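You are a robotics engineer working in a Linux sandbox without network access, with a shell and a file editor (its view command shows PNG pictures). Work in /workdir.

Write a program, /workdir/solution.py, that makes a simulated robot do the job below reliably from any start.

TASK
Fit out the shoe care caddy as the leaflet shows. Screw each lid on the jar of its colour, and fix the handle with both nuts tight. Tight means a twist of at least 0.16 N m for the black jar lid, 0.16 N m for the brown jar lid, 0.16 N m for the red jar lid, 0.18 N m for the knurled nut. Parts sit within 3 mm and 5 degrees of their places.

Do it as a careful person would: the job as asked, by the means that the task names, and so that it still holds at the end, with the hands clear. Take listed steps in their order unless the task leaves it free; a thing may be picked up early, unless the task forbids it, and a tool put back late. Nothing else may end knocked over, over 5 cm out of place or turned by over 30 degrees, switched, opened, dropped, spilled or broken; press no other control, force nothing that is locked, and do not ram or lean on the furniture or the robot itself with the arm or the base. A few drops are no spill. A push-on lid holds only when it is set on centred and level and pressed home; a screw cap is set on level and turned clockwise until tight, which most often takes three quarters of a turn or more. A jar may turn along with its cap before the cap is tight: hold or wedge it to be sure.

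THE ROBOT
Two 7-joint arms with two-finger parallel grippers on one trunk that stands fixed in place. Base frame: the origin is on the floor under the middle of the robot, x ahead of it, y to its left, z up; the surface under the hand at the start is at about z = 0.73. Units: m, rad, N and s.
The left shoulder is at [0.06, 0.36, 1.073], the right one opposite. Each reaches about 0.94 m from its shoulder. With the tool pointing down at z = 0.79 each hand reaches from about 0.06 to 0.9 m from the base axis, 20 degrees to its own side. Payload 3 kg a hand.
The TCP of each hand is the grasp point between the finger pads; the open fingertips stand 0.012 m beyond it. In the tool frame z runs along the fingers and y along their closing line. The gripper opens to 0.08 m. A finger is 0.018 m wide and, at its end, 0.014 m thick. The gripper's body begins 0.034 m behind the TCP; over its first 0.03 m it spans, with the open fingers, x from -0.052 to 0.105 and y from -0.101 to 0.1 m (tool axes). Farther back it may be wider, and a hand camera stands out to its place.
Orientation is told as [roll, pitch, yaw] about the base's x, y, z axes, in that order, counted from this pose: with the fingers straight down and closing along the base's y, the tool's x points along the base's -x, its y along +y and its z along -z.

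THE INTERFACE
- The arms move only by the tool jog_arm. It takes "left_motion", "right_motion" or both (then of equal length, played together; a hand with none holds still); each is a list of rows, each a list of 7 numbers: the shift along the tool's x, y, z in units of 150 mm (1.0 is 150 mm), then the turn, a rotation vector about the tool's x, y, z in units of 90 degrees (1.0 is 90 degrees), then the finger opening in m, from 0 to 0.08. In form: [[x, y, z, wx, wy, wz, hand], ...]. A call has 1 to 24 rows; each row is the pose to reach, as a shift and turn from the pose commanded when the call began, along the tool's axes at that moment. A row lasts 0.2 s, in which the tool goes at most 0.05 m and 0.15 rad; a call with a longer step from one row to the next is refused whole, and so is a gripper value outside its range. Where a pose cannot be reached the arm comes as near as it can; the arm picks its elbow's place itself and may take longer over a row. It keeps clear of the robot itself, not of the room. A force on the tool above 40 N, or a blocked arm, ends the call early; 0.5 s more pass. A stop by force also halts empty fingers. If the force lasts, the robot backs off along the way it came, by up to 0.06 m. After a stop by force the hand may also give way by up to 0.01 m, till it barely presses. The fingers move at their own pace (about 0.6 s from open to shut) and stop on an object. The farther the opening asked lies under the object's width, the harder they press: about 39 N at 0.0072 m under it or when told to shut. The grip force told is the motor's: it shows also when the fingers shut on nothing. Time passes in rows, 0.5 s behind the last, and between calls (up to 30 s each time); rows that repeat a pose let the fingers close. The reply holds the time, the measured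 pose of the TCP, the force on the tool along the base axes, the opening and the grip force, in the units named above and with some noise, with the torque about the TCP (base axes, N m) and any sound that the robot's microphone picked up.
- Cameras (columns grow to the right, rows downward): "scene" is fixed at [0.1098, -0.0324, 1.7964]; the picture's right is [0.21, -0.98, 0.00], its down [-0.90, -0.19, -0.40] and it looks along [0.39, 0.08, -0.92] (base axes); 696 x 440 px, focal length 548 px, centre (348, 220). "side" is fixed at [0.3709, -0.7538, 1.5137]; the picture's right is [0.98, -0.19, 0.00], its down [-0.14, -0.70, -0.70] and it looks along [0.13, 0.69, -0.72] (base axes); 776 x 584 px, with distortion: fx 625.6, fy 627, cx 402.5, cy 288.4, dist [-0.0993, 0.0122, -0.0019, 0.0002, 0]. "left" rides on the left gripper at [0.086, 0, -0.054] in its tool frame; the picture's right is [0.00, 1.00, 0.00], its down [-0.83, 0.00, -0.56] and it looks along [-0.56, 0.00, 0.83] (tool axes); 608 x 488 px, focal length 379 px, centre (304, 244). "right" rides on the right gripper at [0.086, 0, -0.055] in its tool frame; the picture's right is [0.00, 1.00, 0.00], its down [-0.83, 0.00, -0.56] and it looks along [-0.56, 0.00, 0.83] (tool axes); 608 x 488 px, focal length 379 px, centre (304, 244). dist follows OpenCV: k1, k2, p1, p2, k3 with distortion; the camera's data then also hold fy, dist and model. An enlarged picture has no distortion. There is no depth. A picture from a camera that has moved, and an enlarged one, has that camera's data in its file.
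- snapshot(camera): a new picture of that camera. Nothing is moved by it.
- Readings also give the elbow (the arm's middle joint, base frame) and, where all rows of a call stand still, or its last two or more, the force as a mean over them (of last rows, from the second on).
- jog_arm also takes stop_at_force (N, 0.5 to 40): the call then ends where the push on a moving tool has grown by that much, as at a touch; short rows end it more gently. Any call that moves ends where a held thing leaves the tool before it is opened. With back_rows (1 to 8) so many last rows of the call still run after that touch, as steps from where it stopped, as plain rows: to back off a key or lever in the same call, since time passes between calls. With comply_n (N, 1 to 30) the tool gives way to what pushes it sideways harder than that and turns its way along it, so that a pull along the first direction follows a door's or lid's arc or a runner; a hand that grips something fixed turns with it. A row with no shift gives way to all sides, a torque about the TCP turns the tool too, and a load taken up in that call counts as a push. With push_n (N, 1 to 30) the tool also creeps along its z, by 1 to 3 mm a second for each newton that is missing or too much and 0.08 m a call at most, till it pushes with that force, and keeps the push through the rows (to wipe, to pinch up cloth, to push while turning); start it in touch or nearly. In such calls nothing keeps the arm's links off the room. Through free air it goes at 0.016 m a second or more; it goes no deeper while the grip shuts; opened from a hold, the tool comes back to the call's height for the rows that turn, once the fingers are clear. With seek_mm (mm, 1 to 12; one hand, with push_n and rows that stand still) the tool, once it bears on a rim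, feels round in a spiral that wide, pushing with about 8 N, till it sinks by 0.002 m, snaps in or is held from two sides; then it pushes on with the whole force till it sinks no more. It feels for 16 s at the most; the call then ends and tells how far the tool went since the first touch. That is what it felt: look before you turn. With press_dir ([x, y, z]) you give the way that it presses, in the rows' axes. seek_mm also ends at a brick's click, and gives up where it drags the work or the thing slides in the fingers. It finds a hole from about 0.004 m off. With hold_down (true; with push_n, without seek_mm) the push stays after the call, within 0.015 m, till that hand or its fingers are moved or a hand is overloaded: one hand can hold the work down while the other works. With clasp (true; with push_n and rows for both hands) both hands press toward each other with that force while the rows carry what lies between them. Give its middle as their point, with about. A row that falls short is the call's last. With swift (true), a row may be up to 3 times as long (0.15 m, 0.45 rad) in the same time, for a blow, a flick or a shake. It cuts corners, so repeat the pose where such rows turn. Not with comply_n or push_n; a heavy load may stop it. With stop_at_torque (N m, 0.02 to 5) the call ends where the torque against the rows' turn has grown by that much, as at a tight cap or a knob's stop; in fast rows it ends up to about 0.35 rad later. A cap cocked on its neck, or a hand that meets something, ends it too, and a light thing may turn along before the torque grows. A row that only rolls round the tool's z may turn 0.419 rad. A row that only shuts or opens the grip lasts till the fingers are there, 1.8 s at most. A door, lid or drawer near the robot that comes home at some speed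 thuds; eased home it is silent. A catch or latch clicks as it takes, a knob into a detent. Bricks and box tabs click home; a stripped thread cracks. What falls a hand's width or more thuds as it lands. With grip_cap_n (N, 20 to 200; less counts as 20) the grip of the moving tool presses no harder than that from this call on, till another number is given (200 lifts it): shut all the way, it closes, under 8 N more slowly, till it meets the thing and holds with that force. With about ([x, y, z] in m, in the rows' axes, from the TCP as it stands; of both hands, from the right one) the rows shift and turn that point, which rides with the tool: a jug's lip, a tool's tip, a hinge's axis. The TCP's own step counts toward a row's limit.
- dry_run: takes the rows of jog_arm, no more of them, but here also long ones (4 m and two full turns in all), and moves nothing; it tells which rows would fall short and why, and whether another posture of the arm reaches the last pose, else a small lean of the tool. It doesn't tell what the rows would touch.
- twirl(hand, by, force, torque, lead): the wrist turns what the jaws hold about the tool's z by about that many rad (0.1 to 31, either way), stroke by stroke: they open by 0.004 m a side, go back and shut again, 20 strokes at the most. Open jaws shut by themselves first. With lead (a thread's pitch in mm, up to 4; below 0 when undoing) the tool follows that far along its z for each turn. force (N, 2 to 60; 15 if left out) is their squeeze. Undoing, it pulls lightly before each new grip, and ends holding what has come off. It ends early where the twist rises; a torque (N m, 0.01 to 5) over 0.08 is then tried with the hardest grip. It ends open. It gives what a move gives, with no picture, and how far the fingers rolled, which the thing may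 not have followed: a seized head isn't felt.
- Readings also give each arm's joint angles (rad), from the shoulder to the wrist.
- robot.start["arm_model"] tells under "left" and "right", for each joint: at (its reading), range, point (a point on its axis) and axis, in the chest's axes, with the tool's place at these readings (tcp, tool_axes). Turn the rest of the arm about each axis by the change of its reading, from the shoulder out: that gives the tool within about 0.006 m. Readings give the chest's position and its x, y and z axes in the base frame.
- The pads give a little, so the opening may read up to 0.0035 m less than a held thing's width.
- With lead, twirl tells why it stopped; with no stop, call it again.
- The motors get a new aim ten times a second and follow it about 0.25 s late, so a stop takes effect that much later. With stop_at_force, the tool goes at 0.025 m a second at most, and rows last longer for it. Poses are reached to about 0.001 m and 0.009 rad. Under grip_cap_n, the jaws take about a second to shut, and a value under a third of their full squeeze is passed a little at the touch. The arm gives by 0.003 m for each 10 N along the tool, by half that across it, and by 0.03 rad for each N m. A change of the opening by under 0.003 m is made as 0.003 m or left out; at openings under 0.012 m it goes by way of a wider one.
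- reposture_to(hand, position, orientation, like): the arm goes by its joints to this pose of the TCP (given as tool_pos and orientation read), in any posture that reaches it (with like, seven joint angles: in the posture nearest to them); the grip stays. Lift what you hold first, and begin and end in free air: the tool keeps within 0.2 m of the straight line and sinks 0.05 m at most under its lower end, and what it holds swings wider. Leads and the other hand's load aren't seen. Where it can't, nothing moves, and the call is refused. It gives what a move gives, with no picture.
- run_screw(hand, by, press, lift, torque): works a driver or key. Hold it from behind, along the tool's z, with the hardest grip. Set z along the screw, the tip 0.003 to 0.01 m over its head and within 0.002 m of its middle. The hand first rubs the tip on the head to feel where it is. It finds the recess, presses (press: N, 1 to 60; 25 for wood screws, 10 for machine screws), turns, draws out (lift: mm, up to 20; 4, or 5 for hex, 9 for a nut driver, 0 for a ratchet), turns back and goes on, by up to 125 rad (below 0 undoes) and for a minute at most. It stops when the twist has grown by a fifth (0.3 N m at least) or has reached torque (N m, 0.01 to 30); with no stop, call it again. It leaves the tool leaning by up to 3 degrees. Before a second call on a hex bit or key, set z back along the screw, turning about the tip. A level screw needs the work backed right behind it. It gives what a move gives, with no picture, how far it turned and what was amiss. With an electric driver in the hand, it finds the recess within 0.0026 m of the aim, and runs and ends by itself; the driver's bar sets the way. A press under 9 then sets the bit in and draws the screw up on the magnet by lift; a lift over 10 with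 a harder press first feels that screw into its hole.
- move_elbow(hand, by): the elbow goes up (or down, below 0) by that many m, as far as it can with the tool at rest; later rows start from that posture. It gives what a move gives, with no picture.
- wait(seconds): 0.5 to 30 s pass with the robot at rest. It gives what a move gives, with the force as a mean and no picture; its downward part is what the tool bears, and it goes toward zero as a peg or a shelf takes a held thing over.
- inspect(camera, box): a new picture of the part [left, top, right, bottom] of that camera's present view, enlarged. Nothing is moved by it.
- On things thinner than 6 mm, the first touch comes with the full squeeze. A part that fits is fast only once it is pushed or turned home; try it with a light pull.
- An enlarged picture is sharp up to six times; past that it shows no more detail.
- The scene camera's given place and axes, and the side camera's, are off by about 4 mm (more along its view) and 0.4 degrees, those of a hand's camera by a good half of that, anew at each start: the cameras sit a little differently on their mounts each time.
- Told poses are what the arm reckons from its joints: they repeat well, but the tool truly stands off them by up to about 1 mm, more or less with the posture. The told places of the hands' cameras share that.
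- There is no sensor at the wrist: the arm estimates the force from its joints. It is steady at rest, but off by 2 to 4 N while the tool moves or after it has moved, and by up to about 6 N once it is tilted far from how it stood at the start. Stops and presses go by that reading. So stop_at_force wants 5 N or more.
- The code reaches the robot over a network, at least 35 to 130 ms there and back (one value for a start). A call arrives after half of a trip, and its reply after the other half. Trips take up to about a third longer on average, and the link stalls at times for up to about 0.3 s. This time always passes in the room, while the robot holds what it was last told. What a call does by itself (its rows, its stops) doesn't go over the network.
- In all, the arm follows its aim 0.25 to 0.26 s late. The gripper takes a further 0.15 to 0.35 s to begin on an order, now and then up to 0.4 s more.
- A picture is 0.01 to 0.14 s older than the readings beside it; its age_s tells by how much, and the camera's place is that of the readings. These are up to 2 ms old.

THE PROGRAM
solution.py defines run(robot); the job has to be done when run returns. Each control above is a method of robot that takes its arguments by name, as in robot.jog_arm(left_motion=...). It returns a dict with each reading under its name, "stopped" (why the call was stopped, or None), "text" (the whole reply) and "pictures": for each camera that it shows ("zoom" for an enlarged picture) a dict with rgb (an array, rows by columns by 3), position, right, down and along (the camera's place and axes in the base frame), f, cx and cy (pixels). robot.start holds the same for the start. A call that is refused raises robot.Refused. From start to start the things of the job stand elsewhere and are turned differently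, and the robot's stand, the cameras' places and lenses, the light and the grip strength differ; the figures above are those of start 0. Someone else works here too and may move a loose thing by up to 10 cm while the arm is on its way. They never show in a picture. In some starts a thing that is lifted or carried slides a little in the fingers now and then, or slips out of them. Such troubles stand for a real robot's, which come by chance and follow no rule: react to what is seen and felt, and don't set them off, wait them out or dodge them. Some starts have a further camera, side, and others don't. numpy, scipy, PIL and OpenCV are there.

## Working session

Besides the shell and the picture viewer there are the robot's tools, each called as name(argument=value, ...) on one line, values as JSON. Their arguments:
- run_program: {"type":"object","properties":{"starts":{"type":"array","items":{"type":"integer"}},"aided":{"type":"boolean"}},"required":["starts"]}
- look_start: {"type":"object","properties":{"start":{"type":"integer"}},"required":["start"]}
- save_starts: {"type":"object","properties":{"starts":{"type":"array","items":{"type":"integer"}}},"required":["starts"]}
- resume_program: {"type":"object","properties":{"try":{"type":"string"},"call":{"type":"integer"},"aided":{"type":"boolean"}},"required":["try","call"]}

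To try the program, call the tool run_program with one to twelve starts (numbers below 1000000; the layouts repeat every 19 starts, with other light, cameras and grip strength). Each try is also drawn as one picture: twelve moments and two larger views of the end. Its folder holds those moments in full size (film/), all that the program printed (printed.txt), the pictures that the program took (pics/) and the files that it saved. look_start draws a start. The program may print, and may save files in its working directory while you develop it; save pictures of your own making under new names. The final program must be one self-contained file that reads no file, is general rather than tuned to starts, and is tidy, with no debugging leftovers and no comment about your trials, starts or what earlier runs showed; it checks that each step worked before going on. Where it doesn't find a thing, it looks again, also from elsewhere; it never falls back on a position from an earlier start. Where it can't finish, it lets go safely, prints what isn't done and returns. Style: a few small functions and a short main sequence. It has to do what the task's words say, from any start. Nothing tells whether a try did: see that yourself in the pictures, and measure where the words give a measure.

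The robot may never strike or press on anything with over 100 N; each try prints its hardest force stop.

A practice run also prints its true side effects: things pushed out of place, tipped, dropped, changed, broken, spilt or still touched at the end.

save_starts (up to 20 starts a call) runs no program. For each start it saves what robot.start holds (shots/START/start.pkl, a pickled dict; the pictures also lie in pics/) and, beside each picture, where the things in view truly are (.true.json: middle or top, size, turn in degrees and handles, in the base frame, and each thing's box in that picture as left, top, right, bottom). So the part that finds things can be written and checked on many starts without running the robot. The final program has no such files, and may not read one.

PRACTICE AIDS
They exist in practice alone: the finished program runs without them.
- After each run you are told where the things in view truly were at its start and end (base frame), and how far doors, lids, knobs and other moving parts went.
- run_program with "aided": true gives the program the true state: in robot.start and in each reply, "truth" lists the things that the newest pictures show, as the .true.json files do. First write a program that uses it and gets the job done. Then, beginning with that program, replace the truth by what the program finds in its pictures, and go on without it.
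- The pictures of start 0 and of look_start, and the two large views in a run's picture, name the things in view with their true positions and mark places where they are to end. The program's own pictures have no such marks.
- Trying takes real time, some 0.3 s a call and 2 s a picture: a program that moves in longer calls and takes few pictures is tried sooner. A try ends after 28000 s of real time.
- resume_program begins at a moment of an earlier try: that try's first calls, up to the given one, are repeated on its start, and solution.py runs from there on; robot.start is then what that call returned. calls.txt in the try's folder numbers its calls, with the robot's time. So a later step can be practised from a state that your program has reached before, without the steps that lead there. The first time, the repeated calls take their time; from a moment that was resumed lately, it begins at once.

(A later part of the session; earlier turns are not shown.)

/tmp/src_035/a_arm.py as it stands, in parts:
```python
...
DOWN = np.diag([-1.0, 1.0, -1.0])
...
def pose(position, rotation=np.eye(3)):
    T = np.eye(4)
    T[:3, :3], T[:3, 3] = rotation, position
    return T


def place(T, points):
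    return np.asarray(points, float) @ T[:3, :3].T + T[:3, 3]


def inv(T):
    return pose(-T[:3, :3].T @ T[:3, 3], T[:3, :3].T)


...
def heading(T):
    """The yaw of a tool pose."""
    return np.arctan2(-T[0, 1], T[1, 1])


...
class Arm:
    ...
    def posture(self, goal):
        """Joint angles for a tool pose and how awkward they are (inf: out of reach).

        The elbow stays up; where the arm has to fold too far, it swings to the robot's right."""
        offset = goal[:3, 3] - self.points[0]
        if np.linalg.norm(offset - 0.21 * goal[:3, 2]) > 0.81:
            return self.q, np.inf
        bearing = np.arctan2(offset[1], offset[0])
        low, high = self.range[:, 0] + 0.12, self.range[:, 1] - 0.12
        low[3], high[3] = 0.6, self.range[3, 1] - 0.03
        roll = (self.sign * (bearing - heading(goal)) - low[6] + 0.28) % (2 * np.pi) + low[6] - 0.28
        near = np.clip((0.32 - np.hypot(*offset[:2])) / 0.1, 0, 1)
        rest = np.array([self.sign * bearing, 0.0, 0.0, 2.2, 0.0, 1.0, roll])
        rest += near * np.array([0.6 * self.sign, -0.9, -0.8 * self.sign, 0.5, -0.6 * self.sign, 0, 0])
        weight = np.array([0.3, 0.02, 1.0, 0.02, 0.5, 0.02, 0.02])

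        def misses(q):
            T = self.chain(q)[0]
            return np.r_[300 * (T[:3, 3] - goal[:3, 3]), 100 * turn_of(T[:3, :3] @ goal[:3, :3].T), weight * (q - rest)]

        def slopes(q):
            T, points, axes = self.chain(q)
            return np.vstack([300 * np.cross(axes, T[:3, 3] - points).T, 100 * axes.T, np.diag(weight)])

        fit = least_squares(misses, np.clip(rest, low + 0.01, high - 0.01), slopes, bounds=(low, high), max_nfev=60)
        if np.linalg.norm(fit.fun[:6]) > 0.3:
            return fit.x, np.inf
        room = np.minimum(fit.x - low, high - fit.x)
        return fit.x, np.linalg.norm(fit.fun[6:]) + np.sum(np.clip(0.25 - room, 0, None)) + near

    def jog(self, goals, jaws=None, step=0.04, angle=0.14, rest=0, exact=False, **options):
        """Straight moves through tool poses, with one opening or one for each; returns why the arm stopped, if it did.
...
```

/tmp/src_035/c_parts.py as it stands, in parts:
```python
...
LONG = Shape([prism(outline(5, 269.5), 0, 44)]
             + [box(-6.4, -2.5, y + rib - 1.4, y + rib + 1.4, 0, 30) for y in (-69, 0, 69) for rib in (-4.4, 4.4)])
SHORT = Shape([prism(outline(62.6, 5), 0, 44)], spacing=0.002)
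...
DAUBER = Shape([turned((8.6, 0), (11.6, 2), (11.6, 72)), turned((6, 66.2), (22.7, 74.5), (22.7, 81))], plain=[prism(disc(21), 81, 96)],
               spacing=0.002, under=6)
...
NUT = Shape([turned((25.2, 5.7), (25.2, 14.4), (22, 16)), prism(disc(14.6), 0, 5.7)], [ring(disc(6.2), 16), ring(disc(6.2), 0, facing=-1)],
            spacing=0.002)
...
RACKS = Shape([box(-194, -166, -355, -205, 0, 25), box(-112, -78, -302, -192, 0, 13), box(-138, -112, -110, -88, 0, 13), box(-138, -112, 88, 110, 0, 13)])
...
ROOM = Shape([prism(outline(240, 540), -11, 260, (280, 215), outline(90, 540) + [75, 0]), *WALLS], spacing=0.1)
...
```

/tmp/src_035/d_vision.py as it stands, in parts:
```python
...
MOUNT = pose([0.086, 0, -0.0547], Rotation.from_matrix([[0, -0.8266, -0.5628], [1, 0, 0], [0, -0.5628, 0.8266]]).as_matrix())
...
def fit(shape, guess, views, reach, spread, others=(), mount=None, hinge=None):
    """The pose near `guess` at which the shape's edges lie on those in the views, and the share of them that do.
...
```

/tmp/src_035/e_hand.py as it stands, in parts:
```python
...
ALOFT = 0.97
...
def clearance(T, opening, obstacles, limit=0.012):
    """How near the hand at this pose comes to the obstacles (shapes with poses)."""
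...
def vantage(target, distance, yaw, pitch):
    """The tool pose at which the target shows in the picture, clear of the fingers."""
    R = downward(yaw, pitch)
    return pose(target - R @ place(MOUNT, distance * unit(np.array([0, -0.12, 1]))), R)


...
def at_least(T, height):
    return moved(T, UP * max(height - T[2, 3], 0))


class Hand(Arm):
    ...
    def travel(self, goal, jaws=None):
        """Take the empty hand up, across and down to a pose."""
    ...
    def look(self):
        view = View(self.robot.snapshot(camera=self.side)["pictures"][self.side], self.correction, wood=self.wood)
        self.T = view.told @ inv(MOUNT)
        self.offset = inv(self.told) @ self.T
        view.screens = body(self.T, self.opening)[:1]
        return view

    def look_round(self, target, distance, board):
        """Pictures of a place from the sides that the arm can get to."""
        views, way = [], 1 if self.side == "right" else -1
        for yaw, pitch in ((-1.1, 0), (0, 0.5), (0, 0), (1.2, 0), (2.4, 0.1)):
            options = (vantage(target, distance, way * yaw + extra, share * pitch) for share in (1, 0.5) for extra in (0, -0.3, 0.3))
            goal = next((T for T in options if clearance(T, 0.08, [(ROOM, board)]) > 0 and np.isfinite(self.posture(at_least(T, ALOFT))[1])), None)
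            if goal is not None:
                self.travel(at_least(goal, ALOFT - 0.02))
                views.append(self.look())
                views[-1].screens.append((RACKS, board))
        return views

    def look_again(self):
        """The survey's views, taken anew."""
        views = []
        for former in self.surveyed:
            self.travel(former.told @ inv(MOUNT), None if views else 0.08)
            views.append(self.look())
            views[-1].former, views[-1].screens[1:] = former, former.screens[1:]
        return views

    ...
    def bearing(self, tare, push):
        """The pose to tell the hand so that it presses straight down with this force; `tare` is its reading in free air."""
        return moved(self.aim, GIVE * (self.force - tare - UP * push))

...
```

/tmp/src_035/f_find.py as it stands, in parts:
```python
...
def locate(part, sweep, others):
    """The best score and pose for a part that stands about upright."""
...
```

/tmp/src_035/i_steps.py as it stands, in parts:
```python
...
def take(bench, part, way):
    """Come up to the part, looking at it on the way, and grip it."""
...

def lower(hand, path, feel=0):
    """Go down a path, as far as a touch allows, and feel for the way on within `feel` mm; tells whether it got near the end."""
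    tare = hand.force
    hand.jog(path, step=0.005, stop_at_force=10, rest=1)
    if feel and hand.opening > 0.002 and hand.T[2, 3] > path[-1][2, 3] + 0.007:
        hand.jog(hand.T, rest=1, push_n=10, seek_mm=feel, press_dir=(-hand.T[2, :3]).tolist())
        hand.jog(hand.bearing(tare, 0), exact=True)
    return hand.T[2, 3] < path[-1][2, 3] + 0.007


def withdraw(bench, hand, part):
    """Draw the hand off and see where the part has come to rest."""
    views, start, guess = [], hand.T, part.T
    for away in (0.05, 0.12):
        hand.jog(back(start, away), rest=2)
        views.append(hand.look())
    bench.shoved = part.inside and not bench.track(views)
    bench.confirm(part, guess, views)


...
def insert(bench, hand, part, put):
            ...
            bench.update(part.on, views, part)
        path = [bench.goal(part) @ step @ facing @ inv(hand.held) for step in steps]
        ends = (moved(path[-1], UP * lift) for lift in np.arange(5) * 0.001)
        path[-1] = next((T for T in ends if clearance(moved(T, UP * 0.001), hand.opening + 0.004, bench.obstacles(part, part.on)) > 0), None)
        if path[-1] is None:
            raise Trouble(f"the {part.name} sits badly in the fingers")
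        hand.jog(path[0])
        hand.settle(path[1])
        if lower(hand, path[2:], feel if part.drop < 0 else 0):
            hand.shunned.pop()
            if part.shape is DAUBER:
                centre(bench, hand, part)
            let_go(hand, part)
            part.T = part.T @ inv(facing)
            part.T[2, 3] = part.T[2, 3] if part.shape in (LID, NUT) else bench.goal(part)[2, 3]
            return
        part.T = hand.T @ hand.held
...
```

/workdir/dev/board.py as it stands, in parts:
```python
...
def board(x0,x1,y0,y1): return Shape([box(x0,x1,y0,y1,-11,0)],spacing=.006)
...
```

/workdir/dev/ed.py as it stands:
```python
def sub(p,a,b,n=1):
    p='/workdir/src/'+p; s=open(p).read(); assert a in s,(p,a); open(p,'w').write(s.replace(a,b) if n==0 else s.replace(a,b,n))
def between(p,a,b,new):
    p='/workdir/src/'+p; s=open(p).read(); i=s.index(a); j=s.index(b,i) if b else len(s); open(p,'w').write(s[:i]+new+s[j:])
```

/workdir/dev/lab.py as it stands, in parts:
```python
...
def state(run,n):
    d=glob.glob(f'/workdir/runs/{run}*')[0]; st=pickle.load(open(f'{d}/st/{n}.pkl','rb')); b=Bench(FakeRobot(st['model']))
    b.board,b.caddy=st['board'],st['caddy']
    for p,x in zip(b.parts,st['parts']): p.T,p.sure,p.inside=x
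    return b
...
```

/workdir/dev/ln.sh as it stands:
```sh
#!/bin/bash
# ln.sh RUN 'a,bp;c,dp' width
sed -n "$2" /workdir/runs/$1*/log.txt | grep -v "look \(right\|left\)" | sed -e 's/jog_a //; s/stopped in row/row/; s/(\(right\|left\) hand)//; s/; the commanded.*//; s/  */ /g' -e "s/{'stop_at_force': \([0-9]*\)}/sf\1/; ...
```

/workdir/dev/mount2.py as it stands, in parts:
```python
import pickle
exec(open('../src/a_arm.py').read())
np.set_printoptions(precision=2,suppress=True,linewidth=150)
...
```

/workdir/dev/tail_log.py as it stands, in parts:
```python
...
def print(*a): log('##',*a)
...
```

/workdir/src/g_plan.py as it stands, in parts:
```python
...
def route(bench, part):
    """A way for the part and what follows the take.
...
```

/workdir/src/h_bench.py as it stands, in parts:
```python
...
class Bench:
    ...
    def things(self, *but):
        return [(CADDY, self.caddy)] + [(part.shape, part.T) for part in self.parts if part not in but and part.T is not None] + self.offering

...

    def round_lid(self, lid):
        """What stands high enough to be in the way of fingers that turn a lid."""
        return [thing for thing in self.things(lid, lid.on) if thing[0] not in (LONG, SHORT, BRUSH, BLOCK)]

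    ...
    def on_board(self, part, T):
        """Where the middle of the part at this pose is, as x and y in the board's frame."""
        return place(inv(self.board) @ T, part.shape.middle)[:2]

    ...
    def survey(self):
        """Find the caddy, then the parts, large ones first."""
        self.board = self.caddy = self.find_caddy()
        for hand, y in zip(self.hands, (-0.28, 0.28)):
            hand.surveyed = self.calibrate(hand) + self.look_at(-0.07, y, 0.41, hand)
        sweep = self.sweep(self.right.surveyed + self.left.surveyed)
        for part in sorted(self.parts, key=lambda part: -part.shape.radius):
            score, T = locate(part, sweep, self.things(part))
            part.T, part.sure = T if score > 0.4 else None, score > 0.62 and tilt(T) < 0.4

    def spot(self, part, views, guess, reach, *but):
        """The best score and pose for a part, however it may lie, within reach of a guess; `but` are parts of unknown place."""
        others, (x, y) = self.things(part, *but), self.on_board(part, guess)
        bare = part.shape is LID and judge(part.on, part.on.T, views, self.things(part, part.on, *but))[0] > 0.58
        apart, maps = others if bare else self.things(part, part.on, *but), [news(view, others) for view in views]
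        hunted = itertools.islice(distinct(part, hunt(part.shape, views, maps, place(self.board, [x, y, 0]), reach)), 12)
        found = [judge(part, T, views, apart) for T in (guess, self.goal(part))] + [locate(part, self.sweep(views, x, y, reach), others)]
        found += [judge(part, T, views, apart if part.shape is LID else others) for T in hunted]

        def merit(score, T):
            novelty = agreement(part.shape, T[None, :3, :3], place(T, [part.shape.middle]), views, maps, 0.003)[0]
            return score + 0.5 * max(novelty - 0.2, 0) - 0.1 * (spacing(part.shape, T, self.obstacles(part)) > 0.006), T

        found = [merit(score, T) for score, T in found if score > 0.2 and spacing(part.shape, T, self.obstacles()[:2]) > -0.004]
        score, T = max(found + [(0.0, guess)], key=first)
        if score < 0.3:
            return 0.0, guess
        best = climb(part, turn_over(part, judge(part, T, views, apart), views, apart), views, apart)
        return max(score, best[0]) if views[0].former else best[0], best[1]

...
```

```bash
cd /workdir; grep -c "fingers met" runs/02[3-9]*/log.txt runs/032*/log.txt | tr '\n' ' '; echo; for r in runs/02[3-9]* runs/032* runs/035*; do grep -H -A8 "^== black dauber" $r/log.txt | grep "sf8\|stop_at_force\|^.*==" | head -1 | cut -c1-170; done; cd dev; export PYTHONPATH=.:$PYTHONPATH OMP_NUM_THREADS=1; cat > /tmp/t3.py <<'E'
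from lab import *
b=state('035_start102',698); h=b.right; print(h.range.T)
for pos,o in (([295,-332.2,863.1],[0,.2,.22]),([288,-334,827],[0,.2,.22]),([295.6,-332.8,861.6],[0,-.2,-2.92]),([287.1,-333.8,828],[0,.4,.79]),([310.4,-330.1,970],[0,.2,.19])):
    T=pose(np.array(pos)/1000,Rotation.from_euler('xyz',o).as_matrix()@DOWN); print(h.posture(T))
E
python3 /tmp/t3.py
```

```text
runs/023_start30/log.txt:0 runs/024_start38/log.txt:1 runs/024_start40/log.txt:0 runs/025_start38/log.txt:0 runs/025_start40/log.txt:0 runs/026_start38/log.txt:0 runs/027_start38/log.txt:0 runs/028_start41/log.txt:0 runs/028_start42/log.txt:0 runs/028_start43/log.txt:0 runs/028_start44/log.txt:0 runs/029_start57/log.txt:0 runs/029_start58/log.txt:0 runs/032_start30/log.txt:0 runs/032_start40/log.txt:0 
runs/027_start38/log.txt:== black dauber right direct=True cost=1.7 hold=0.00 take [-180. -225.   84.   -1.   -6. 2836.] put [  35.  117.  103.   -2.   -0. 3134.] 1s
runs/028_start42/log.txt:== black dauber left direct=True cost=1.6 hold=0.00 take [ -180.  -225.    84.    19.    38. -1896.] put [   41.   122.   102.     1.     0. -107
runs/028_start43/log.txt:== black dauber left direct=True cost=1.8 hold=0.00 take [-181. -224.   84.    0.   -4. 2241.] put [  41.  122.  102.    0.   -1. 2873.] 1s
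runs/028_start44/log.txt:== black dauber left direct=True cost=1.8 hold=0.00 take [-180. -226.   85.   12.  -18. 2299.] put [  36.  133.  103.    0.    1. 2881.] 1s
runs/029_start57/log.txt:== black dauber right insert cost=1.8 hold=0.00 w=0.022 take [-181. -226.   83.  -59.   -2. 1804.] put [  36.  118.  102.    1.   -1. 1839.] 1s
runs/029_start58/log.txt:== black dauber right insert cost=1.8 hold=0.00 w=0.022 take [-180. -225.   83.   34.   12. -539.] put [ 36. 116. 102.   1.   0. -10.] 1s
runs/032_start30/log.txt:== black dauber left insert cost=2.1 hold=0.00 w=0.022 take [-180. -225.   84.    8.    4. -562.] put [ 35. 117. 103.   2.   0.  -5.] 4s
runs/032_start40/log.txt:== black dauber left insert cost=1.8 hold=0.00 w=0.022 take [ -179.  -225.    85.    17.    14. -1802.] put [   38.   119.   102.     1.     1. -
runs/035_start101/log.txt:== black dauber left insert cost=1.8 hold=0.00 w=0.022 take [-180. -226.   84.    6.    2. 2315.] put [  37.  118.  103.   -0.   -2. 2892.] 1s
runs/035_start102/log.txt:== black dauber right insert cost=4.2 hold=0.40 w=0.022 take [-180. -226.   86.  -12.  197.  189.] put [  38.  120.  103.   25.  199. -240.] 5s
runs/035_start103/log.txt:== black dauber left insert cost=1.6 hold=0.00 w=0.022 take [-180. -225.   84.  -34.   19. 2367.] put [   35.   119.   103.     0.     3. -3141.
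runs/035_start104/log.txt:== black dauber right insert cost=4.2 hold=0.40 w=0.022 take [ -180.  -225.    85.  -289.   -26. -2850.] put [  36.  118.  103.  288.  -39. 2869
[[-2.8623 -1.7279 -2.8623  0.1047 -2.8623 -0.576  -3.6477]
 [ 2.8623  1.7279  2.8623  3.0369  2.8623  3.1241  2.0769]]
(array([ 1.1058, -0.9329, -1.3472,  3.0069, -1.1074,  1.124 ,  0.6524]), np.float64(1.8431094453966566))
(array([ 1.205 , -0.8784, -1.5471,  3.0069, -1.2681,  1.0345,  0.7144]), np.float64(2.069613814787013))
(array([ 1.104 , -0.9088, -1.3452,  3.0069, -1.1001,  1.1014, -2.4985]), np.float64(1.839252967526171))
(array([ 0.8437, -0.1929, -0.715 ,  3.0034, -0.5709,  0.7052, -0.1151]), np.float64(1.2216259649431527))
(array([ 0.6069, -0.7998, -0.5377,  2.9432, -0.3973,  1.1668,  0.2645]), np.float64(0.8928090690016737))
```

```bash
cd /workdir/dev; export PYTHONPATH=.:$PYTHONPATH OMP_NUM_THREADS=1; cat > /tmp/e3.py <<'E'
from ed import *
sub('a_arm.py','np.sum(np.clip(0.25 - room, 0, None)) + near','np.sum(np.clip(0.25 - room, 0, None)) + near + 3 * max(abs(fit.x[2]) - 0.9, 0)')
between('e_hand.py','    def look_round','    def look_again','''    def outlooks(self, target, distance, board):
        """Tool poses that show a place from several sides; where the arm cannot get to one, it leans more or stays farther off."""
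        way = 1 if self.side == "right" else -1
        for yaw, pitch in ((-1.1, 0), (0, 0.5), (0, 0), (1.2, 0), (2.4, 0.1)):
            changes = itertools.product((1, 1.25), (pitch, 0.25, 0.7 - pitch / 5), (0, -0.3, 0.3))
            options = (at_least(vantage(target, far * distance, way * yaw + extra, lean), ALOFT - 0.02) for far, lean, extra in changes)
            yield from itertools.islice((T for T in options if clearance(T, 0.08, [(ROOM, board)]) > 0 and self.posture(T)[1] < 2.5), 1)

    def look_round(self, target, distance, board):
        views = []
        for goal in self.outlooks(target, distance, board):
            self.travel(goal)
            views.append(self.look())
            views[-1].screens.append((RACKS, board))
        return views

''')
E
python3 /tmp/e3.py; cat > /tmp/t4.py <<'E'
from lab import *
for run,n in (('035_start103',896),('035_start102',698),('035_start101',70)):
    b=state(run,n); print(run,b.board[:3,3])
    for x,y,d in ((-.2,.34,.27),(-.2,.25,.27),(-.2,.1,.27),(-.2,-.22,.27),(-.2,-.33,.27),(-.2,-.4,.27),(.06,.34,.27),(.06,-.4,.27),(-.07,.28,.41),(-.07,-.28,.41),(0,0,.3)):
        t=place(b.board,[x,y,0]); h=b.left if t[1]>.02 else b.right
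        print('  ',x,y,h.side,[f'{heading(T):.1f}/{np.arccos(-T[2,2]):.2f}/{np.linalg.norm(place(T,MOUNT[:3,3])-t):.2f}/c{h.posture(T)[1]:.1f}' for T in h.outlooks(t,d,b.board)])
b=state('035_start103',896); p=b.parts[18]; print(b.on_board(p,p.T),p.T[2]); t=time.time()
w,step=route(b,p); print(step,w.cost,w.hand and (w.hand.side,w.hold.width,place(inv(b.board),w.take[:3,3])*1000,heading(w.take),w.take[:3,2],w.hand.posture(w.take)),time.time()-t)
b=state('035_start102',698)
for p in b.parts[13:16]:
    w,step=route(b,p); print(step,w.cost,w.hand and (w.hand.side,w.hold.width,heading(w.take),w.take[:3,2],w.hand.posture(w.take)))
E
python3 /tmp/t4.py
```

```text
035_start103 [0.4683 0.0909 0.7409]
   -0.2 0.34 left ['1.1/0.25/0.29/c1.3', '-0.0/0.50/0.30/c0.6', '-0.0/0.25/0.29/c1.2', '-1.2/0.70/0.31/c1.3', '-2.4/0.10/0.34/c1.9']
   -0.2 0.25 left ['0.8/0.25/0.29/c2.0', '-0.0/0.50/0.30/c0.7', '-0.0/0.25/0.29/c1.3', '-1.2/0.70/0.31/c0.9']
   -0.2 0.1 left ['1.1/0.00/0.29/c1.2', '-0.0/0.50/0.30/c0.2', '-0.0/0.25/0.29/c0.7', '-1.2/0.25/0.29/c0.7', '-2.4/0.10/0.29/c2.0']
   -0.2 -0.22 right ['-1.1/0.00/0.29/c0.6', '-0.0/0.50/0.30/c0.1', '-0.0/0.00/0.29/c0.9', '1.2/0.00/0.29/c1.3', '2.4/0.10/0.29/c0.4']
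   -0.2 -0.33 right ['-1.1/0.70/0.31/c1.2', '-0.0/0.50/0.30/c0.4', '-0.0/0.25/0.29/c1.0', '1.2/0.25/0.29/c1.0', '2.4/0.68/0.31/c1.4']
   -0.2 -0.4 right ['-1.1/0.70/0.31/c1.1', '-0.0/0.50/0.30/c0.6', '-0.0/0.25/0.29/c1.2', '1.2/0.25/0.29/c1.8', '2.1/0.68/0.31/c1.5']
   0.06 0.34 left ['1.1/0.00/0.29/c0.0', '-0.0/0.50/0.30/c0.0', '-0.0/0.00/0.29/c0.0', '-1.2/0.00/0.29/c0.0', '-2.4/0.10/0.29/c0.0']
   0.06 -0.4 right ['-1.1/0.00/0.29/c0.0', '-0.0/0.50/0.30/c0.0', '-0.0/0.00/0.29/c0.0', '1.2/0.00/0.29/c0.0', '2.4/0.10/0.29/c0.1']
   -0.07 0.28 left ['1.1/0.00/0.41/c0.3', '-0.0/0.25/0.41/c0.1', '-0.0/0.00/0.41/c1.1', '-1.2/0.00/0.41/c0.1', '-2.4/0.10/0.41/c0.0']
   -0.07 -0.28 right ['-1.1/0.00/0.41/c0.1', '-0.0/0.25/0.41/c0.1', '-0.0/0.00/0.41/c0.4', '1.2/0.00/0.41/c0.2', '2.4/0.10/0.41/c0.1']
   0 0 left ['1.1/0.00/0.30/c0.1', '-0.0/0.50/0.30/c0.1', '-0.0/0.00/0.30/c0.0', '-1.2/0.00/0.30/c0.0', '-2.4/0.10/0.30/c0.1']
035_start102 [ 0.4685 -0.1086  0.7415]
   -0.2 0.34 left ['1.4/0.00/0.29/c2.0', '-0.0/0.50/0.30/c0.3', '-0.0/0.25/0.29/c0.9', '-1.2/0.25/0.29/c1.0', '-2.1/0.68/0.31/c1.0']
   -0.2 0.25 left ['1.1/0.00/0.29/c0.6', '-0.0/0.50/0.30/c0.1', '-0.0/0.00/0.29/c1.2', '-1.2/0.00/0.29/c1.7', '-2.4/0.10/0.29/c0.5']
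   -0.2 0.1 right ['-1.1/0.00/0.29/c1.6', '-0.0/0.50/0.30/c0.2', '-0.0/0.00/0.29/c0.0', '1.2/0.00/0.29/c0.0', '2.4/0.10/0.29/c0.1']
   -0.2 -0.22 right ['-1.1/0.70/0.31/c1.0', '-0.0/0.50/0.30/c0.7', '-0.0/0.25/0.29/c1.3', '1.2/0.25/0.29/c2.4', '2.1/0.68/0.34/c1.5']
   -0.2 -0.33 right ['-1.1/0.25/0.29/c1.7', '-0.0/0.50/0.30/c0.5', '-0.0/0.25/0.29/c1.2', '0.9/0.25/0.29/c2.3', '2.4/0.10/0.34/c1.4']
   -0.2 -0.4 right ['-1.1/0.25/0.29/c0.8', '-0.0/0.50/0.30/c0.3', '-0.0/0.25/0.29/c0.8', '1.2/0.00/0.29/c1.7', '2.4/0.10/0.34/c0.5']
   0.06 0.34 left ['1.1/0.00/0.29/c0.0', '-0.0/0.50/0.30/c0.1', '-0.0/0.00/0.29/c0.0', '-1.2/0.00/0.29/c0.0', '-2.4/0.10/0.29/c0.1']
   0.06 -0.4 right ['-1.1/0.00/0.29/c0.0', '-0.0/0.50/0.30/c0.1', '-0.0/0.00/0.29/c0.0', '1.2/0.00/0.29/c0.0', '2.4/0.10/0.29/c0.0']
   -0.07 0.28 left ['1.1/0.00/0.41/c0.2', '-0.0/0.25/0.41/c0.1', '-0.0/0.00/0.41/c0.3', '-1.2/0.00/0.41/c0.1', '-2.4/0.10/0.41/c0.1']
   -0.07 -0.28 right ['-1.1/0.00/0.41/c0.3', '-0.0/0.25/0.41/c0.1', '-0.0/0.00/0.41/c1.1', '1.2/0.00/0.41/c0.0', '2.4/0.10/0.41/c0.0']
   0 0 right ['-1.1/0.00/0.30/c0.1', '-0.0/0.50/0.30/c0.1', '-0.0/0.00/0.30/c0.0', '1.2/0.00/0.30/c0.0', '2.4/0.10/0.30/c0.1']
035_start101 [0.5673 0.0414 0.7414]
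   -0.2 0.34 left ['1.1/0.00/0.29/c0.7', '-0.0/0.50/0.30/c0.0', '-0.0/0.00/0.29/c1.5', '-1.2/0.00/0.29/c0.5', '-2.4/0.10/0.29/c0.3']
   -0.2 0.25 left ['1.1/0.00/0.29/c0.4', '-0.0/0.50/0.30/c0.0', '-0.0/0.00/0.29/c1.2', '-1.2/0.00/0.29/c0.5', '-2.4/0.10/0.29/c0.3']
   -0.2 0.1 left ['1.1/0.00/0.29/c0.1', '-0.0/0.50/0.30/c0.1', '-0.0/0.00/0.29/c0.1', '-1.2/0.00/0.29/c0.1', '-2.4/0.10/0.29/c0.1']
   -0.2 -0.22 right ['-1.1/0.00/0.29/c0.1', '-0.0/0.50/0.30/c0.1', '-0.0/0.00/0.29/c0.2', '1.2/0.00/0.29/c0.2', '2.4/0.10/0.29/c0.1']
   -0.2 -0.33 right ['-1.1/0.00/0.29/c0.3', '-0.0/0.50/0.30/c0.0', '-0.0/0.00/0.29/c1.2', '1.2/0.00/0.29/c0.5', '2.4/0.10/0.29/c0.3']
   -0.2 -0.4 right ['-1.1/0.00/0.29/c0.6', '-0.0/0.50/0.30/c0.0', '-0.0/0.00/0.29/c1.6', '1.2/0.00/0.29/c0.5', '2.4/0.10/0.29/c0.3']
   0.06 0.34 left ['1.1/0.00/0.29/c0.0', '-0.0/0.50/0.30/c0.0', '-0.0/0.00/0.29/c0.0', '-1.2/0.00/0.29/c0.0', '-2.4/0.10/0.29/c0.0']
   0.06 -0.4 right ['-1.1/0.00/0.29/c0.0', '-0.0/0.50/0.30/c0.0', '-0.0/0.00/0.29/c0.0', '1.2/0.00/0.29/c0.0', '2.4/0.10/0.29/c0.1']
   -0.07 0.28 left ['1.1/0.00/0.41/c0.0', '-0.0/0.25/0.41/c0.0', '-0.0/0.00/0.41/c0.0', '-1.2/0.00/0.41/c0.0', '-2.4/0.10/0.41/c0.0']
   -0.07 -0.28 right ['-1.1/0.00/0.41/c0.0', '-0.0/0.25/0.41/c0.0', '-0.0/0.00/0.41/c0.0', '1.2/0.00/0.41/c0.0', '2.4/0.10/0.41/c0.0']
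   0 0 left ['1.1/0.00/0.30/c0.0', '-0.0/0.50/0.30/c0.1', '-0.0/0.00/0.30/c0.0', '-1.2/0.00/0.30/c0.0', '-2.4/0.10/0.30/c0.1']
[-0.2298  0.3674] [ 0.8194 -0.5732  0.0011  0.7422]
pass 9.005145713568767 ('left', 0.025, array([-227.9515,  368.3264,    7.4333]), np.float64(0.1414610877459837), array([-0.6922, -0.1604, -0.7037]), (array([-1.1303,  0.4648,  0.58  ,  2.7108, -0.5557,  0.9323,  0.1506]), np.float64(1.6190349920879181))) 16.642903566360474
insert 4.255838517580797 ('right', 0.022, np.float64(0.7128225946535841), array([-0.293 , -0.2483, -0.9233]), (array([ 0.8276, -0.1875, -0.7118,  2.9984, -0.5205,  0.7015, -0.098 ]), np.float64(1.2037478295073205)))
insert 4.116691085392361 ('right', 0.022, np.float64(0.14386862041590603), array([-0.3826, -0.0424, -0.923 ]), (array([ 0.5617, -0.1707, -0.7261,  2.9815, -0.323 ,  0.7035,  0.0089]), np.float64(1.242371093414759)))
insert 3.913779046296887 ('right', 0.022, np.float64(0.12789255375788852), array([-0.3784, -0.0542, -0.9241]), (array([ 0.2688, -0.1299, -0.6021,  2.9569, -0.3893,  0.6884, -0.0918]), np.float64(1.0276432731428065)))
```

```bash
cd /workdir; dev/ln.sh 035_start101 '895,930p' | grep -v repos; n=$(grep -n "^REVIEW" runs/035_start101/log.txt | head -1 | cut -d: -f1); dev/ln.sh 035_start101 "$((n-45)),$((n+50))p" | grep -v "repos\|op=79\|op=80"; grep -h "review dauber block\|review.*dauber" runs/035*/log.txt;  dev/ln.sh 035_start104 '325,345p'
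```

```text
 fit BRUSH n=1 r=6 share=0.89 [ 0.2 0.3 -0. 0.8 0.6 -3.2]
 arch z [58. 58. 58. 58. 58. 58. 65.]
 #585 r t=1004 [709.6 -96.6 846.5] [ 0.01 -0.01 1.2 ] F [-1 0 -1] op=47.5 
 #586 r t=1007 [603.7 -23.3 853. ] [ 0. -0.01 1.58] F [-1 1 -2] op=47.5 
 #588 r t=1009 [605. -23. 852.5] [-0. -0.01 1.58] F [ 0 1 -1] op=47.5 
 fit BRUSH n=1 r=2 share=0.91 [-0. 0. 0. 0.2 -0.2 -0.7]
 fit BRUSH n=1 r=6 share=0.91 [-0. -0. 0. 1.1 -0.3 -0.8]
 fit CADDY n=2 r=2 share=0.86 [ 0.5 -0.5 -0.1 0.2 -0.9 -0.3]
 #590 r t=1010 [605.8 -23.5 852.2] [-0. 0. 1.58] F [ 0 1 -1] op=47.5 
 #591 r t=1011 [604.3 -23.6 843.8] [-0. -0.01 1.58] F [ 0 0 -1] op=47.5 
 #592 r t=1012 [605.9 -23.7 843.6] [-0. -0.01 1.58] F [ 0 0 -2] op=47.5 
 #593 r t=1013 [606.1 -23.5 844.1] [ 0. -0. 1.58] F [-1 -1 -1] op=47.5 
 #594 r t=1015 [604.6 -23.6 805.9] [-0.01 -0. 1.58] F [-1 2 -1] op=47.5 sf10 
 #595 r t=1017 [604.7 -23.5 806. ] [-0.01 -0. 1.58] F [0 1 0] op=54.4 
 #596 r t=1019 [603.9 -24.6 856.1] [-0.01 -0. 1.58] F [0 2 0] op=54.4 
 #598 r t=1020 [603.5 -23.4 926.1] [-0.01 -0. 1.58] F [-1 1 -1] op=54.4 
 fit CADDY n=2 r=2 share=0.85 [ 0.1 0.1 0.1 -1.1 0.7 0.1]
 fit BRUSH n=2 r=6 share=0.89 [ 0.2 -0.1 0.3 -0. -0.2 -1.1]
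 fit BRUSH n=2 r=6 share=0.55 [ -2.3 -6.3 10.1 -81.8 29.7 -11.8]
## brush: 0.5 mm and 0.2 degrees off its place
STATE 599 dauber block
== dauber block right insert cost=2.8 hold=0.24 w=0.048 take [ 67. -265. 49. -3. 3. 2679.] put [ 37. 73. 65. -2. 2. 1580.] 2s
 #600 r t=1024 [604. -23.8 970.6] [-0.01 -0. 1.58] F [-2 0 -1] op=62.6 
 #602 r t=1028 [ 635.5 -223.7 909.8] [-0. -0. 2.68] F [0 2 0] op=62.6 
 #604 r t=1029 [ 634.4 -223.6 850. ] [0. 0. 2.67] F [0 3 0] op=62.6 
 fit BLOCK n=2 r=6 share=0.57 [ 1. -0.7 -0.1 -0.1 -0.3 3.7]
 fit BLOCK n=2 r=6 share=0.57 [ 0.9 -0.6 -0.3 1.5 -1.4 3.6]
## the dauber block is not where it should be
 #606 r t=1031 [ 634.3 -223.6 850.1] [0. 0. 2.67] F [0 3 0] op=62.6 
 fit CADDY n=2 r=2 share=0.79 [ 0.2 0. 0.1 -0.5 -0.4 0.3]
 fit DAUBER n=2 r=6 share=0.83 [ -0. -0.4 0. -0.1 -0.3 -13. ]
 fit DAUBER n=2 r=6 share=0.84 [ 0.2 -0.8 0.1 -5.4 -3.1 -8.6]
## brown dauber: 0.7 mm and 0.0 degrees off its place
STATE 706 red dauber
== red dauber right insert cost=1.7 hold=0.00 w=0.022 take [-179. -336. 84. -13. 2. 648.] put [ 36. 52. 103. 0. 1. 1032.] 1s
 #707 r t=1189 [604.5 125.9 970.1] [-0. 0. 1.29] F [ 1 0 -1] op=36.0 
 #709 r t=1193 [ 387.4 -293.4 947.2] [-0.01 0. 0.65] F [0 0 0] op=36.0 
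 #711 r t=1194 [ 388.3 -293.7 885.6] [-0.01 0. 0.65] F [-1 0 1] op=36.0 
 fit DAUBER n=2 r=6 share=0.66 [-0.6 0.2 0. -0.7 -0.4 15.2]
 fit DAUBER n=2 r=6 share=0.66 [ -1.5 -0.8 0.3 -12.7 9.2 -4. ]
 #713 r t=1198 [ 388.1 -295.5 826. ] [-0.01 -0. 0.66] F [ 0 2 -1] op=36.0 sf8 
 #714 r t=1199 [ 388. -295.6 826.1] [-0.01 -0. 0.66] F [0 2 0] op=22.0 
 fit DAUBER n=1 r=2 share=0.62 [ 0.1 -0.5 0.1 -1.4 -1.2 0. ]
 fit DAUBER n=1 r=6 share=0.68 [-2.8 -0.5 2.9 -7.1 2.4 -0.4]
 arch z [58. 58. 58. 58. 58. 58. 65.]
 #716 r t=1205 [685.4 -55.1 882.9] [-0.01 0. 0.91] F [-1 1 0] op=22.0 
 #717 r t=1208 [602. 92.6 889.8] [-0. -0. 1.03] F [ 0 2 -1] op=22.0 
 #719 r t=1209 [602.7 92.5 890.9] [-0. -0. 1.03] F [0 2 1] op=22.0 
 fit DAUBER n=1 r=2 share=0.82 [-0.1 -0.5 -0.1 0.8 -1.9 -0. ]
 fit DAUBER n=1 r=6 share=0.83 [ 0.4 -0.5 -1.6 -0.1 -15.9 -0.3]
 fit CADDY n=2 r=2 share=0.82 [-0.5 -0.6 -0.1 1.4 -1.2 -1.8]
 fit BLOCK n=2 r=4 share=0.60 [-2. 0.9 0. 0.1 0.2 24.2]
 #721 r t=1211 [600.8 91.9 889.7] [-0.01 -0. 1.06] F [1 0 1] op=22.0 
 #722 r t=1212 [600.6 93.4 882.8] [-0.01 0. 1.06] F [0 0 0] op=22.0 
 #723 r t=1213 [600.6 92.1 881.7] [-0.01 0. 1.06] F [-1 0 0] op=22.0 
 #724 r t=1214 [600.8 92.2 882.4] [-0. -0. 1.06] F [-1 1 0] op=22.0 
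 #725 r t=1215 [601.5 92.9 877.9] [-0. -0. 1.06] F [-2 1 1] op=22.0 sf10 row 4 : TOUCH
 #726 r t=1222 [603.8 91.8 845.8] [-0.01 -0.01 1.06] F [0 0 1] op=21.6 {'push_n': 10, 'seek_mm': 3} row 2 : it sank and bears again, or is held from two sides
 #727 r t=1223 [604.4 91.1 845.8] [-0. -0.02 1.06] F [0 1 0] op=21.6 
 #728 r t=1224 [604.4 91.1 845.7] [-0. -0.02 1.06] F [0 0 0] op=28.8 
 #729 r t=1225 [604.3 90.4 896. ] [-0. -0.02 1.06] F [0 1 0] op=28.8 
 #731 r t=1227 [602.6 90.4 965.9] [-0. -0.02 1.06] F [-1 2 1] op=28.8 
 fit CADDY n=2 r=2 share=0.84 [-0.1 0.2 -0. -0.9 0.4 0.5]
 fit DAUBER n=2 r=6 share=0.69 [-0.4 -0.7 0. -0.3 -0.3 38.2]
 fit DAUBER n=2 r=6 share=0.70 [ -1.7 -3.4 0.2 -31.5 13.2 33.2]
## red dauber: 1.6 mm and 0.0 degrees off its place
REVIEW
 fit CADDY n=5 r=2 share=0.80 [-1.4 0.8 -0. 1.1 2.6 -6.8]
 fit LID n=5 r=6 share=0.80 [-0.1 0.2 0.1 0.1 0. 8.7]
 fit LID n=5 r=6 share=0.81 [-0. 0.1 0.4 2.3 -1.2 10.2]
 fit LID n=5 r=6 share=0.82 [ -0.3 -0.1 0.1 -0. 0.1 -65.5]
 fit LID n=5 r=6 share=0.82 [ -0.4 -0.1 0.2 -1.2 2.4 -59.5]
 fit LID n=5 r=6 share=0.81 [ -0. 0. 0. -0.1 -0.1 -20.1]
 fit LID n=5 r=6 share=0.80 [-0.1 -0.1 0.1 -6.8 -1.3 43.3]
 fit SPONGE n=5 r=6 share=0.88 [ 0.1 -0.2 -0.1 -0. -0. 3.2]
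 fit SPONGE n=5 r=6 share=0.88 [ 0.1 -0.2 -0.1 -0.4 0.3 3. ]
 fit BRUSH n=5 r=6 share=0.89 [ 0.2 0.1 0.3 -0.5 -1.1 0.2]
 fit BRUSH n=5 r=6 share=0.88 [ 0.3 0.1 0.3 -0.7 -4.1 0.1]
 fit BLOCK n=5 r=4 share=0.86 [ 1.9 -3.1 0.1 1. 0.8 10.9]
 fit DAUBER n=5 r=6 share=0.84 [-1.5 -2.5 -0.2 0.4 -0.8 64.1]
 fit DAUBER n=5 r=6 share=0.85 [-1.2 -2.4 -0.5 -0. -5.5 57.7]
 fit DAUBER n=5 r=6 share=0.81 [-1.7 -2.3 -0.1 -0.1 -0.9 29.3]
 fit DAUBER n=5 r=6 share=0.81 [-1.2 -2.3 -0.1 0.1 -8. 15.3]
 fit DAUBER n=5 r=6 share=0.84 [ -0.8 -1.8 -0.1 0.1 -0.5 -78.8]
 fit DAUBER n=5 r=6 share=0.84 [ -0.6 -1.8 -0.2 -0.9 -3.9 -83. ]
 review long divider [ 0.2 -0.1 0.1] [ 0.1 -0.1 0. ]
 review short divider [-1.4 -0.2 -0.2] [ 0. -0.1 -0.4]
 review short divider [-0.6 0.2 -0.1] [-0. -0.2 -0.4]
 review short divider [-1.3 -0.1 0.1] [ 0. -0.1 -0.1]
 review black jar [ 0.6 -0. 0.4] [ 0. -0.1 0. ]
 review brown jar [-0.8 -0.1 0.1] [ 0.1 -0.1 0. ]
 review red jar [0.7 0.1 0.2] [ 0.1 -0.1 0. ]
 review black lid [ 0.4 -0. 0.1] [-0. -0. 0.]
 review brown lid [-0.8 -0.5 -0.1] [ 0. -0. 0.]
 review red lid [ 0.8 -0. -0.1] [ 0. 0. -0.]
 review sponge [-1. -0.6 0.6] [-0. 0.1 -0.4]
 review brush [ 0.3 0.1 -0.5] [-0. 0.2 -0.2]
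 review dauber block [ 1.9 2.7 -0.4] [-0.2 -0.1 -0.6]
 review black dauber [ 2.5 3. -0.4] [-0. 0. 0.]
   review dauber block [ 1.9  2.7 -0.4] [-0.2 -0.1 -0.6]
   review black dauber [ 2.5  3.  -0.4] [-0.  0.  0.]
   review brown dauber [ 2.2  2.9 -0.1] [ 0.   0.1 -0. ]
   review red dauber [ 1.1  3.3 -0.2] [-0.  0.  0.]
   review dauber block [-1.  -0.7 -0.4] [-0.   0.   0.3]
   review black dauber [-1.7 -0.3 -0.3] [-0.  0.  0.]
   review brown dauber [-1.5 -1.2  0. ] [ 0. -0.  0.]
   review red dauber [-1.2 -0.6 -0.1] [-0.  0.  0.]
   review dauber block [-0.1 -0.1 -0.3] [-0.1 -0.  -0.6]
   review black dauber [ 0.7  0.3 -0.4] [-0.1  0.   0. ]
   review brown dauber [-0.5  0.3 -0.5] [-0.  0.  0.]
   review red dauber [-1.2 -0.  -0.1] [-0.  0.  0.]
   review dauber block [-0.6  0.5 -0.3] [-0.2  0.1  0.2]
   review black dauber [-0.8  0.3 -0.4] [-0.  0.  0.]
   review brown dauber [-0.4  0.  -0.3] [-0.  0.  0.]
   review red dauber [-1.  1. -0.] [-0. -0.  0.]
 #219 l t=336 [437.9 -74.8 926. ] [-0. 0. 0.78] F [0 0 1] op=56.0 
 fit CADDY n=2 r=2 share=0.86 [-0.2 -0.1 0. 0. 0.8 -0.8]
 fit JAR n=2 r=6 share=0.82 [ -0.1 -0.2 -0. 0.1 0.6 -11.4]
 fit JAR n=2 r=6 share=0.82 [-0.4 0.3 -0.2 10.7 9.4 11.7]
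## brown jar: 0.4 mm and 0.0 degrees off its place
STATE 220 red jar
== red jar left insert cost=2.0 hold=0.00 w=0.049 take [-120. 345. 53. -0. 6. -160.] put [ -31. -34. 64. 2. -0. -788.] 5s
 #221 l t=344 [438.3 -74.5 970.2] [-0. 0. 0.78] F [1 1 0] op=63.0 
 #222 repos l t=346 [348.3 236.6 970. ] [-0.01 0.01 -0.16] F [0 0 1] op=63.0 
 #223 l t=348 [348.8 234.6 914.6] [ 0. 0. -0.16] F [ 0 -2 1] op=63.0 
 #225 l t=349 [348.5 235.7 854.4] [-0. 0. -0.16] F [-1 0 1] op=63.0 
 fit JAR n=2 r=6 share=0.50 [ 0.1 -0.2 -0. 0.4 -0.1 37. ]
 fit JAR n=2 r=6 share=0.51 [ 0.3 -0. -0.4 4.8 -0.7 14.2]
## the red jar is not where it should be
 #227 r t=351 [ 329.5 -659. 1120.2] [ 0. 0. -0.] F [-1 -1 -1] op=80.0 
 #228 l t=352 [348.4 235.8 854.5] [-0. 0. -0.16] F [-1 0 1] op=63.0 
 #229 l t=354 [348.4 235.8 854.5] [-0. 0. -0.16] F [0 0 1] op=71.0 
```

```bash
cd /workdir/dev; export PYTHONPATH=.:$PYTHONPATH OMP_NUM_THREADS=1; cat > /tmp/e4.py <<'E'
from ed import *
sub('e_hand.py','and self.posture(T)[1] < 2.5), 1)','\n                                         and self.posture(at_least(T, ALOFT))[1] < 2.5), 1)')
sub('e_hand.py','board)]) > 0 \n','board)]) > 0\n')
sub('e_hand.py','''            self.travel(goal)
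            views.append(self.look())
            views[-1].screens.append((RACKS, board))
''','''            with contextlib.suppress(Trouble, self.robot.Refused):
                self.travel(goal)
                views.append(self.look())
                views[-1].screens.append((RACKS, board))
''')
sub('h_bench.py','''        others, (x, y) = self.things(part, *but), self.on_board(part, guess)
''','''        others, (x, y) = self.beside(part, *but), self.on_board(part, guess)
''')
sub('h_bench.py','others if bare else self.things(part, part.on, *but),','others if bare else self.beside(part, part.on, *but),')
sub('h_bench.py','locate(part, sweep, self.things(part))','locate(part, sweep, self.beside(part))')
sub('h_bench.py','''    def round_lid''','''    def beside(self, part, *but):
        """The things that a part cannot be inside of."""
        return self.things(part, *but) + [(RACKS, self.board)] * (part.shape not in (LONG, SHORT, DAUBER))

    def round_lid''')
between('i_steps.py','def lower(','def withdraw','''def lower(hand, path, feel=0, short=0.007):
    """Go down a path as far as a touch allows, feeling for the way on within `feel` mm; tells whether at most `short` is left."""
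    tare = hand.force
    hand.jog(path, step=0.005, stop_at_force=10, rest=1)
    if feel and hand.opening > 0.002 and hand.T[2, 3] > path[-1][2, 3] + short:
        hand.jog(hand.T, rest=1, push_n=10, seek_mm=feel, press_dir=(-hand.T[2, :3]).tolist())
        hand.jog(hand.bearing(tare, 0), exact=True)
    return hand.T[2, 3] < path[-1][2, 3] + short


''')
sub('i_steps.py','if lower(hand, path[2:], feel if part.drop < 0 else 0):','if lower(hand, path[2:], feel, 0.003) if part.shape is NUT else lower(hand, path[2:], feel * (part.drop < 0)):')
E
python3 /tmp/e4.py; cd ..; echo 035_start103/st/896.pkl > dev/resume.txt; dev/mk.sh log
```

```text
ok
```

resume_program(try="035_start103", call=896)

```text
start 103: the program ran to its end; ended at 2407 s after 216 calls; force stops 0; side effects: none; picture: runs/036_start103/film.png
truly, at the start (base frame, m): long divider middle [0.341, 0.091, 0.763], turned -90.0 degrees; short divider middle [0.373, -0.114, 0.763], turned -90.0 degrees; short divider middle [0.373, -0.156, 0.763], turned -90.0 degrees; short divider middle [0.373, -0.198, 0.763], turned -90.0 degrees; black cream jar middle [0.6, 0.465, 0.76], turned 3.0 degrees; black cream dauber middle [0.288, -0.134, 0.789], turned -90.0 degrees; brown cream jar middle [0.416, 0.415, 0.766], turned 167.0 degrees; brown cream dauber middle [0.288, -0.189, 0.789], turned -90.0 degrees; red cream jar middle [0.308, 0.447, 0.766], turned -173.0 degrees; red cream dauber middle [0.288, -0.244, 0.789], turned -90.0 degrees; dauber block middle [0.455, -0.13, 0.763], turned 101.0 degrees; shine sponge middle [0.625, 0.011, 0.754], turned -161.0 degrees; horsehair brush middle [0.473, -0.261, 0.763], turned 0.0 degrees; caddy handle middle [0.285, 0.091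, 0.748], turned -90.0 degrees; black jar lid middle [0.518, 0.384, 0.748], turned 73.0 degrees; brown jar lid middle [0.438, 0.336, 0.748], turned -90.0 degrees
truly, at the end (base frame, m): long divider middle [0.47, 0.093, 0.771], turned -90.0 degrees; short divider middle [0.437, 0.161, 0.771], turned -90.0 degrees; short divider middle [0.437, 0.093, 0.771], turned -90.0 degrees; short divider middle [0.437, 0.024, 0.771], turned -90.0 degrees; black cream jar middle [0.437, 0.196, 0.774], turned 94.0 degrees; black cream dauber middle [0.501, 0.211, 0.809], turned -45.0 degrees; brown cream jar middle [0.437, 0.128, 0.774], turned -39.0 degrees; brown cream dauber middle [0.502, 0.178, 0.809], turned -31.0 degrees; red cream jar middle [0.437, 0.058, 0.774], turned -151.0 degrees; red cream dauber middle [0.503, 0.145, 0.809], turned -41.0 degrees; dauber block middle [0.502, 0.178, 0.771], turned 91.0 degrees; shine sponge middle [0.437, -0.012, 0.773], turned 90.0 degrees; horsehair brush middle [0.503, 0.041, 0.771], turned 90.0 degrees; caddy handle middle [0.467, 0.093, 0.866], turned -90.0 degrees; black jar lid middle [0.437, 0.196, 0.795], turned 34.0 degrees; brown jar lid middle [0.437, 0.128, 0.794], turned -64.0 degrees
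580s; handle: 0.3/0.0 | nut: 0.4/0.2 | the nut did not get there: stopped in row 1 (left hand): the arm was blocked (arm near the | nut: 0.6/0.0
```

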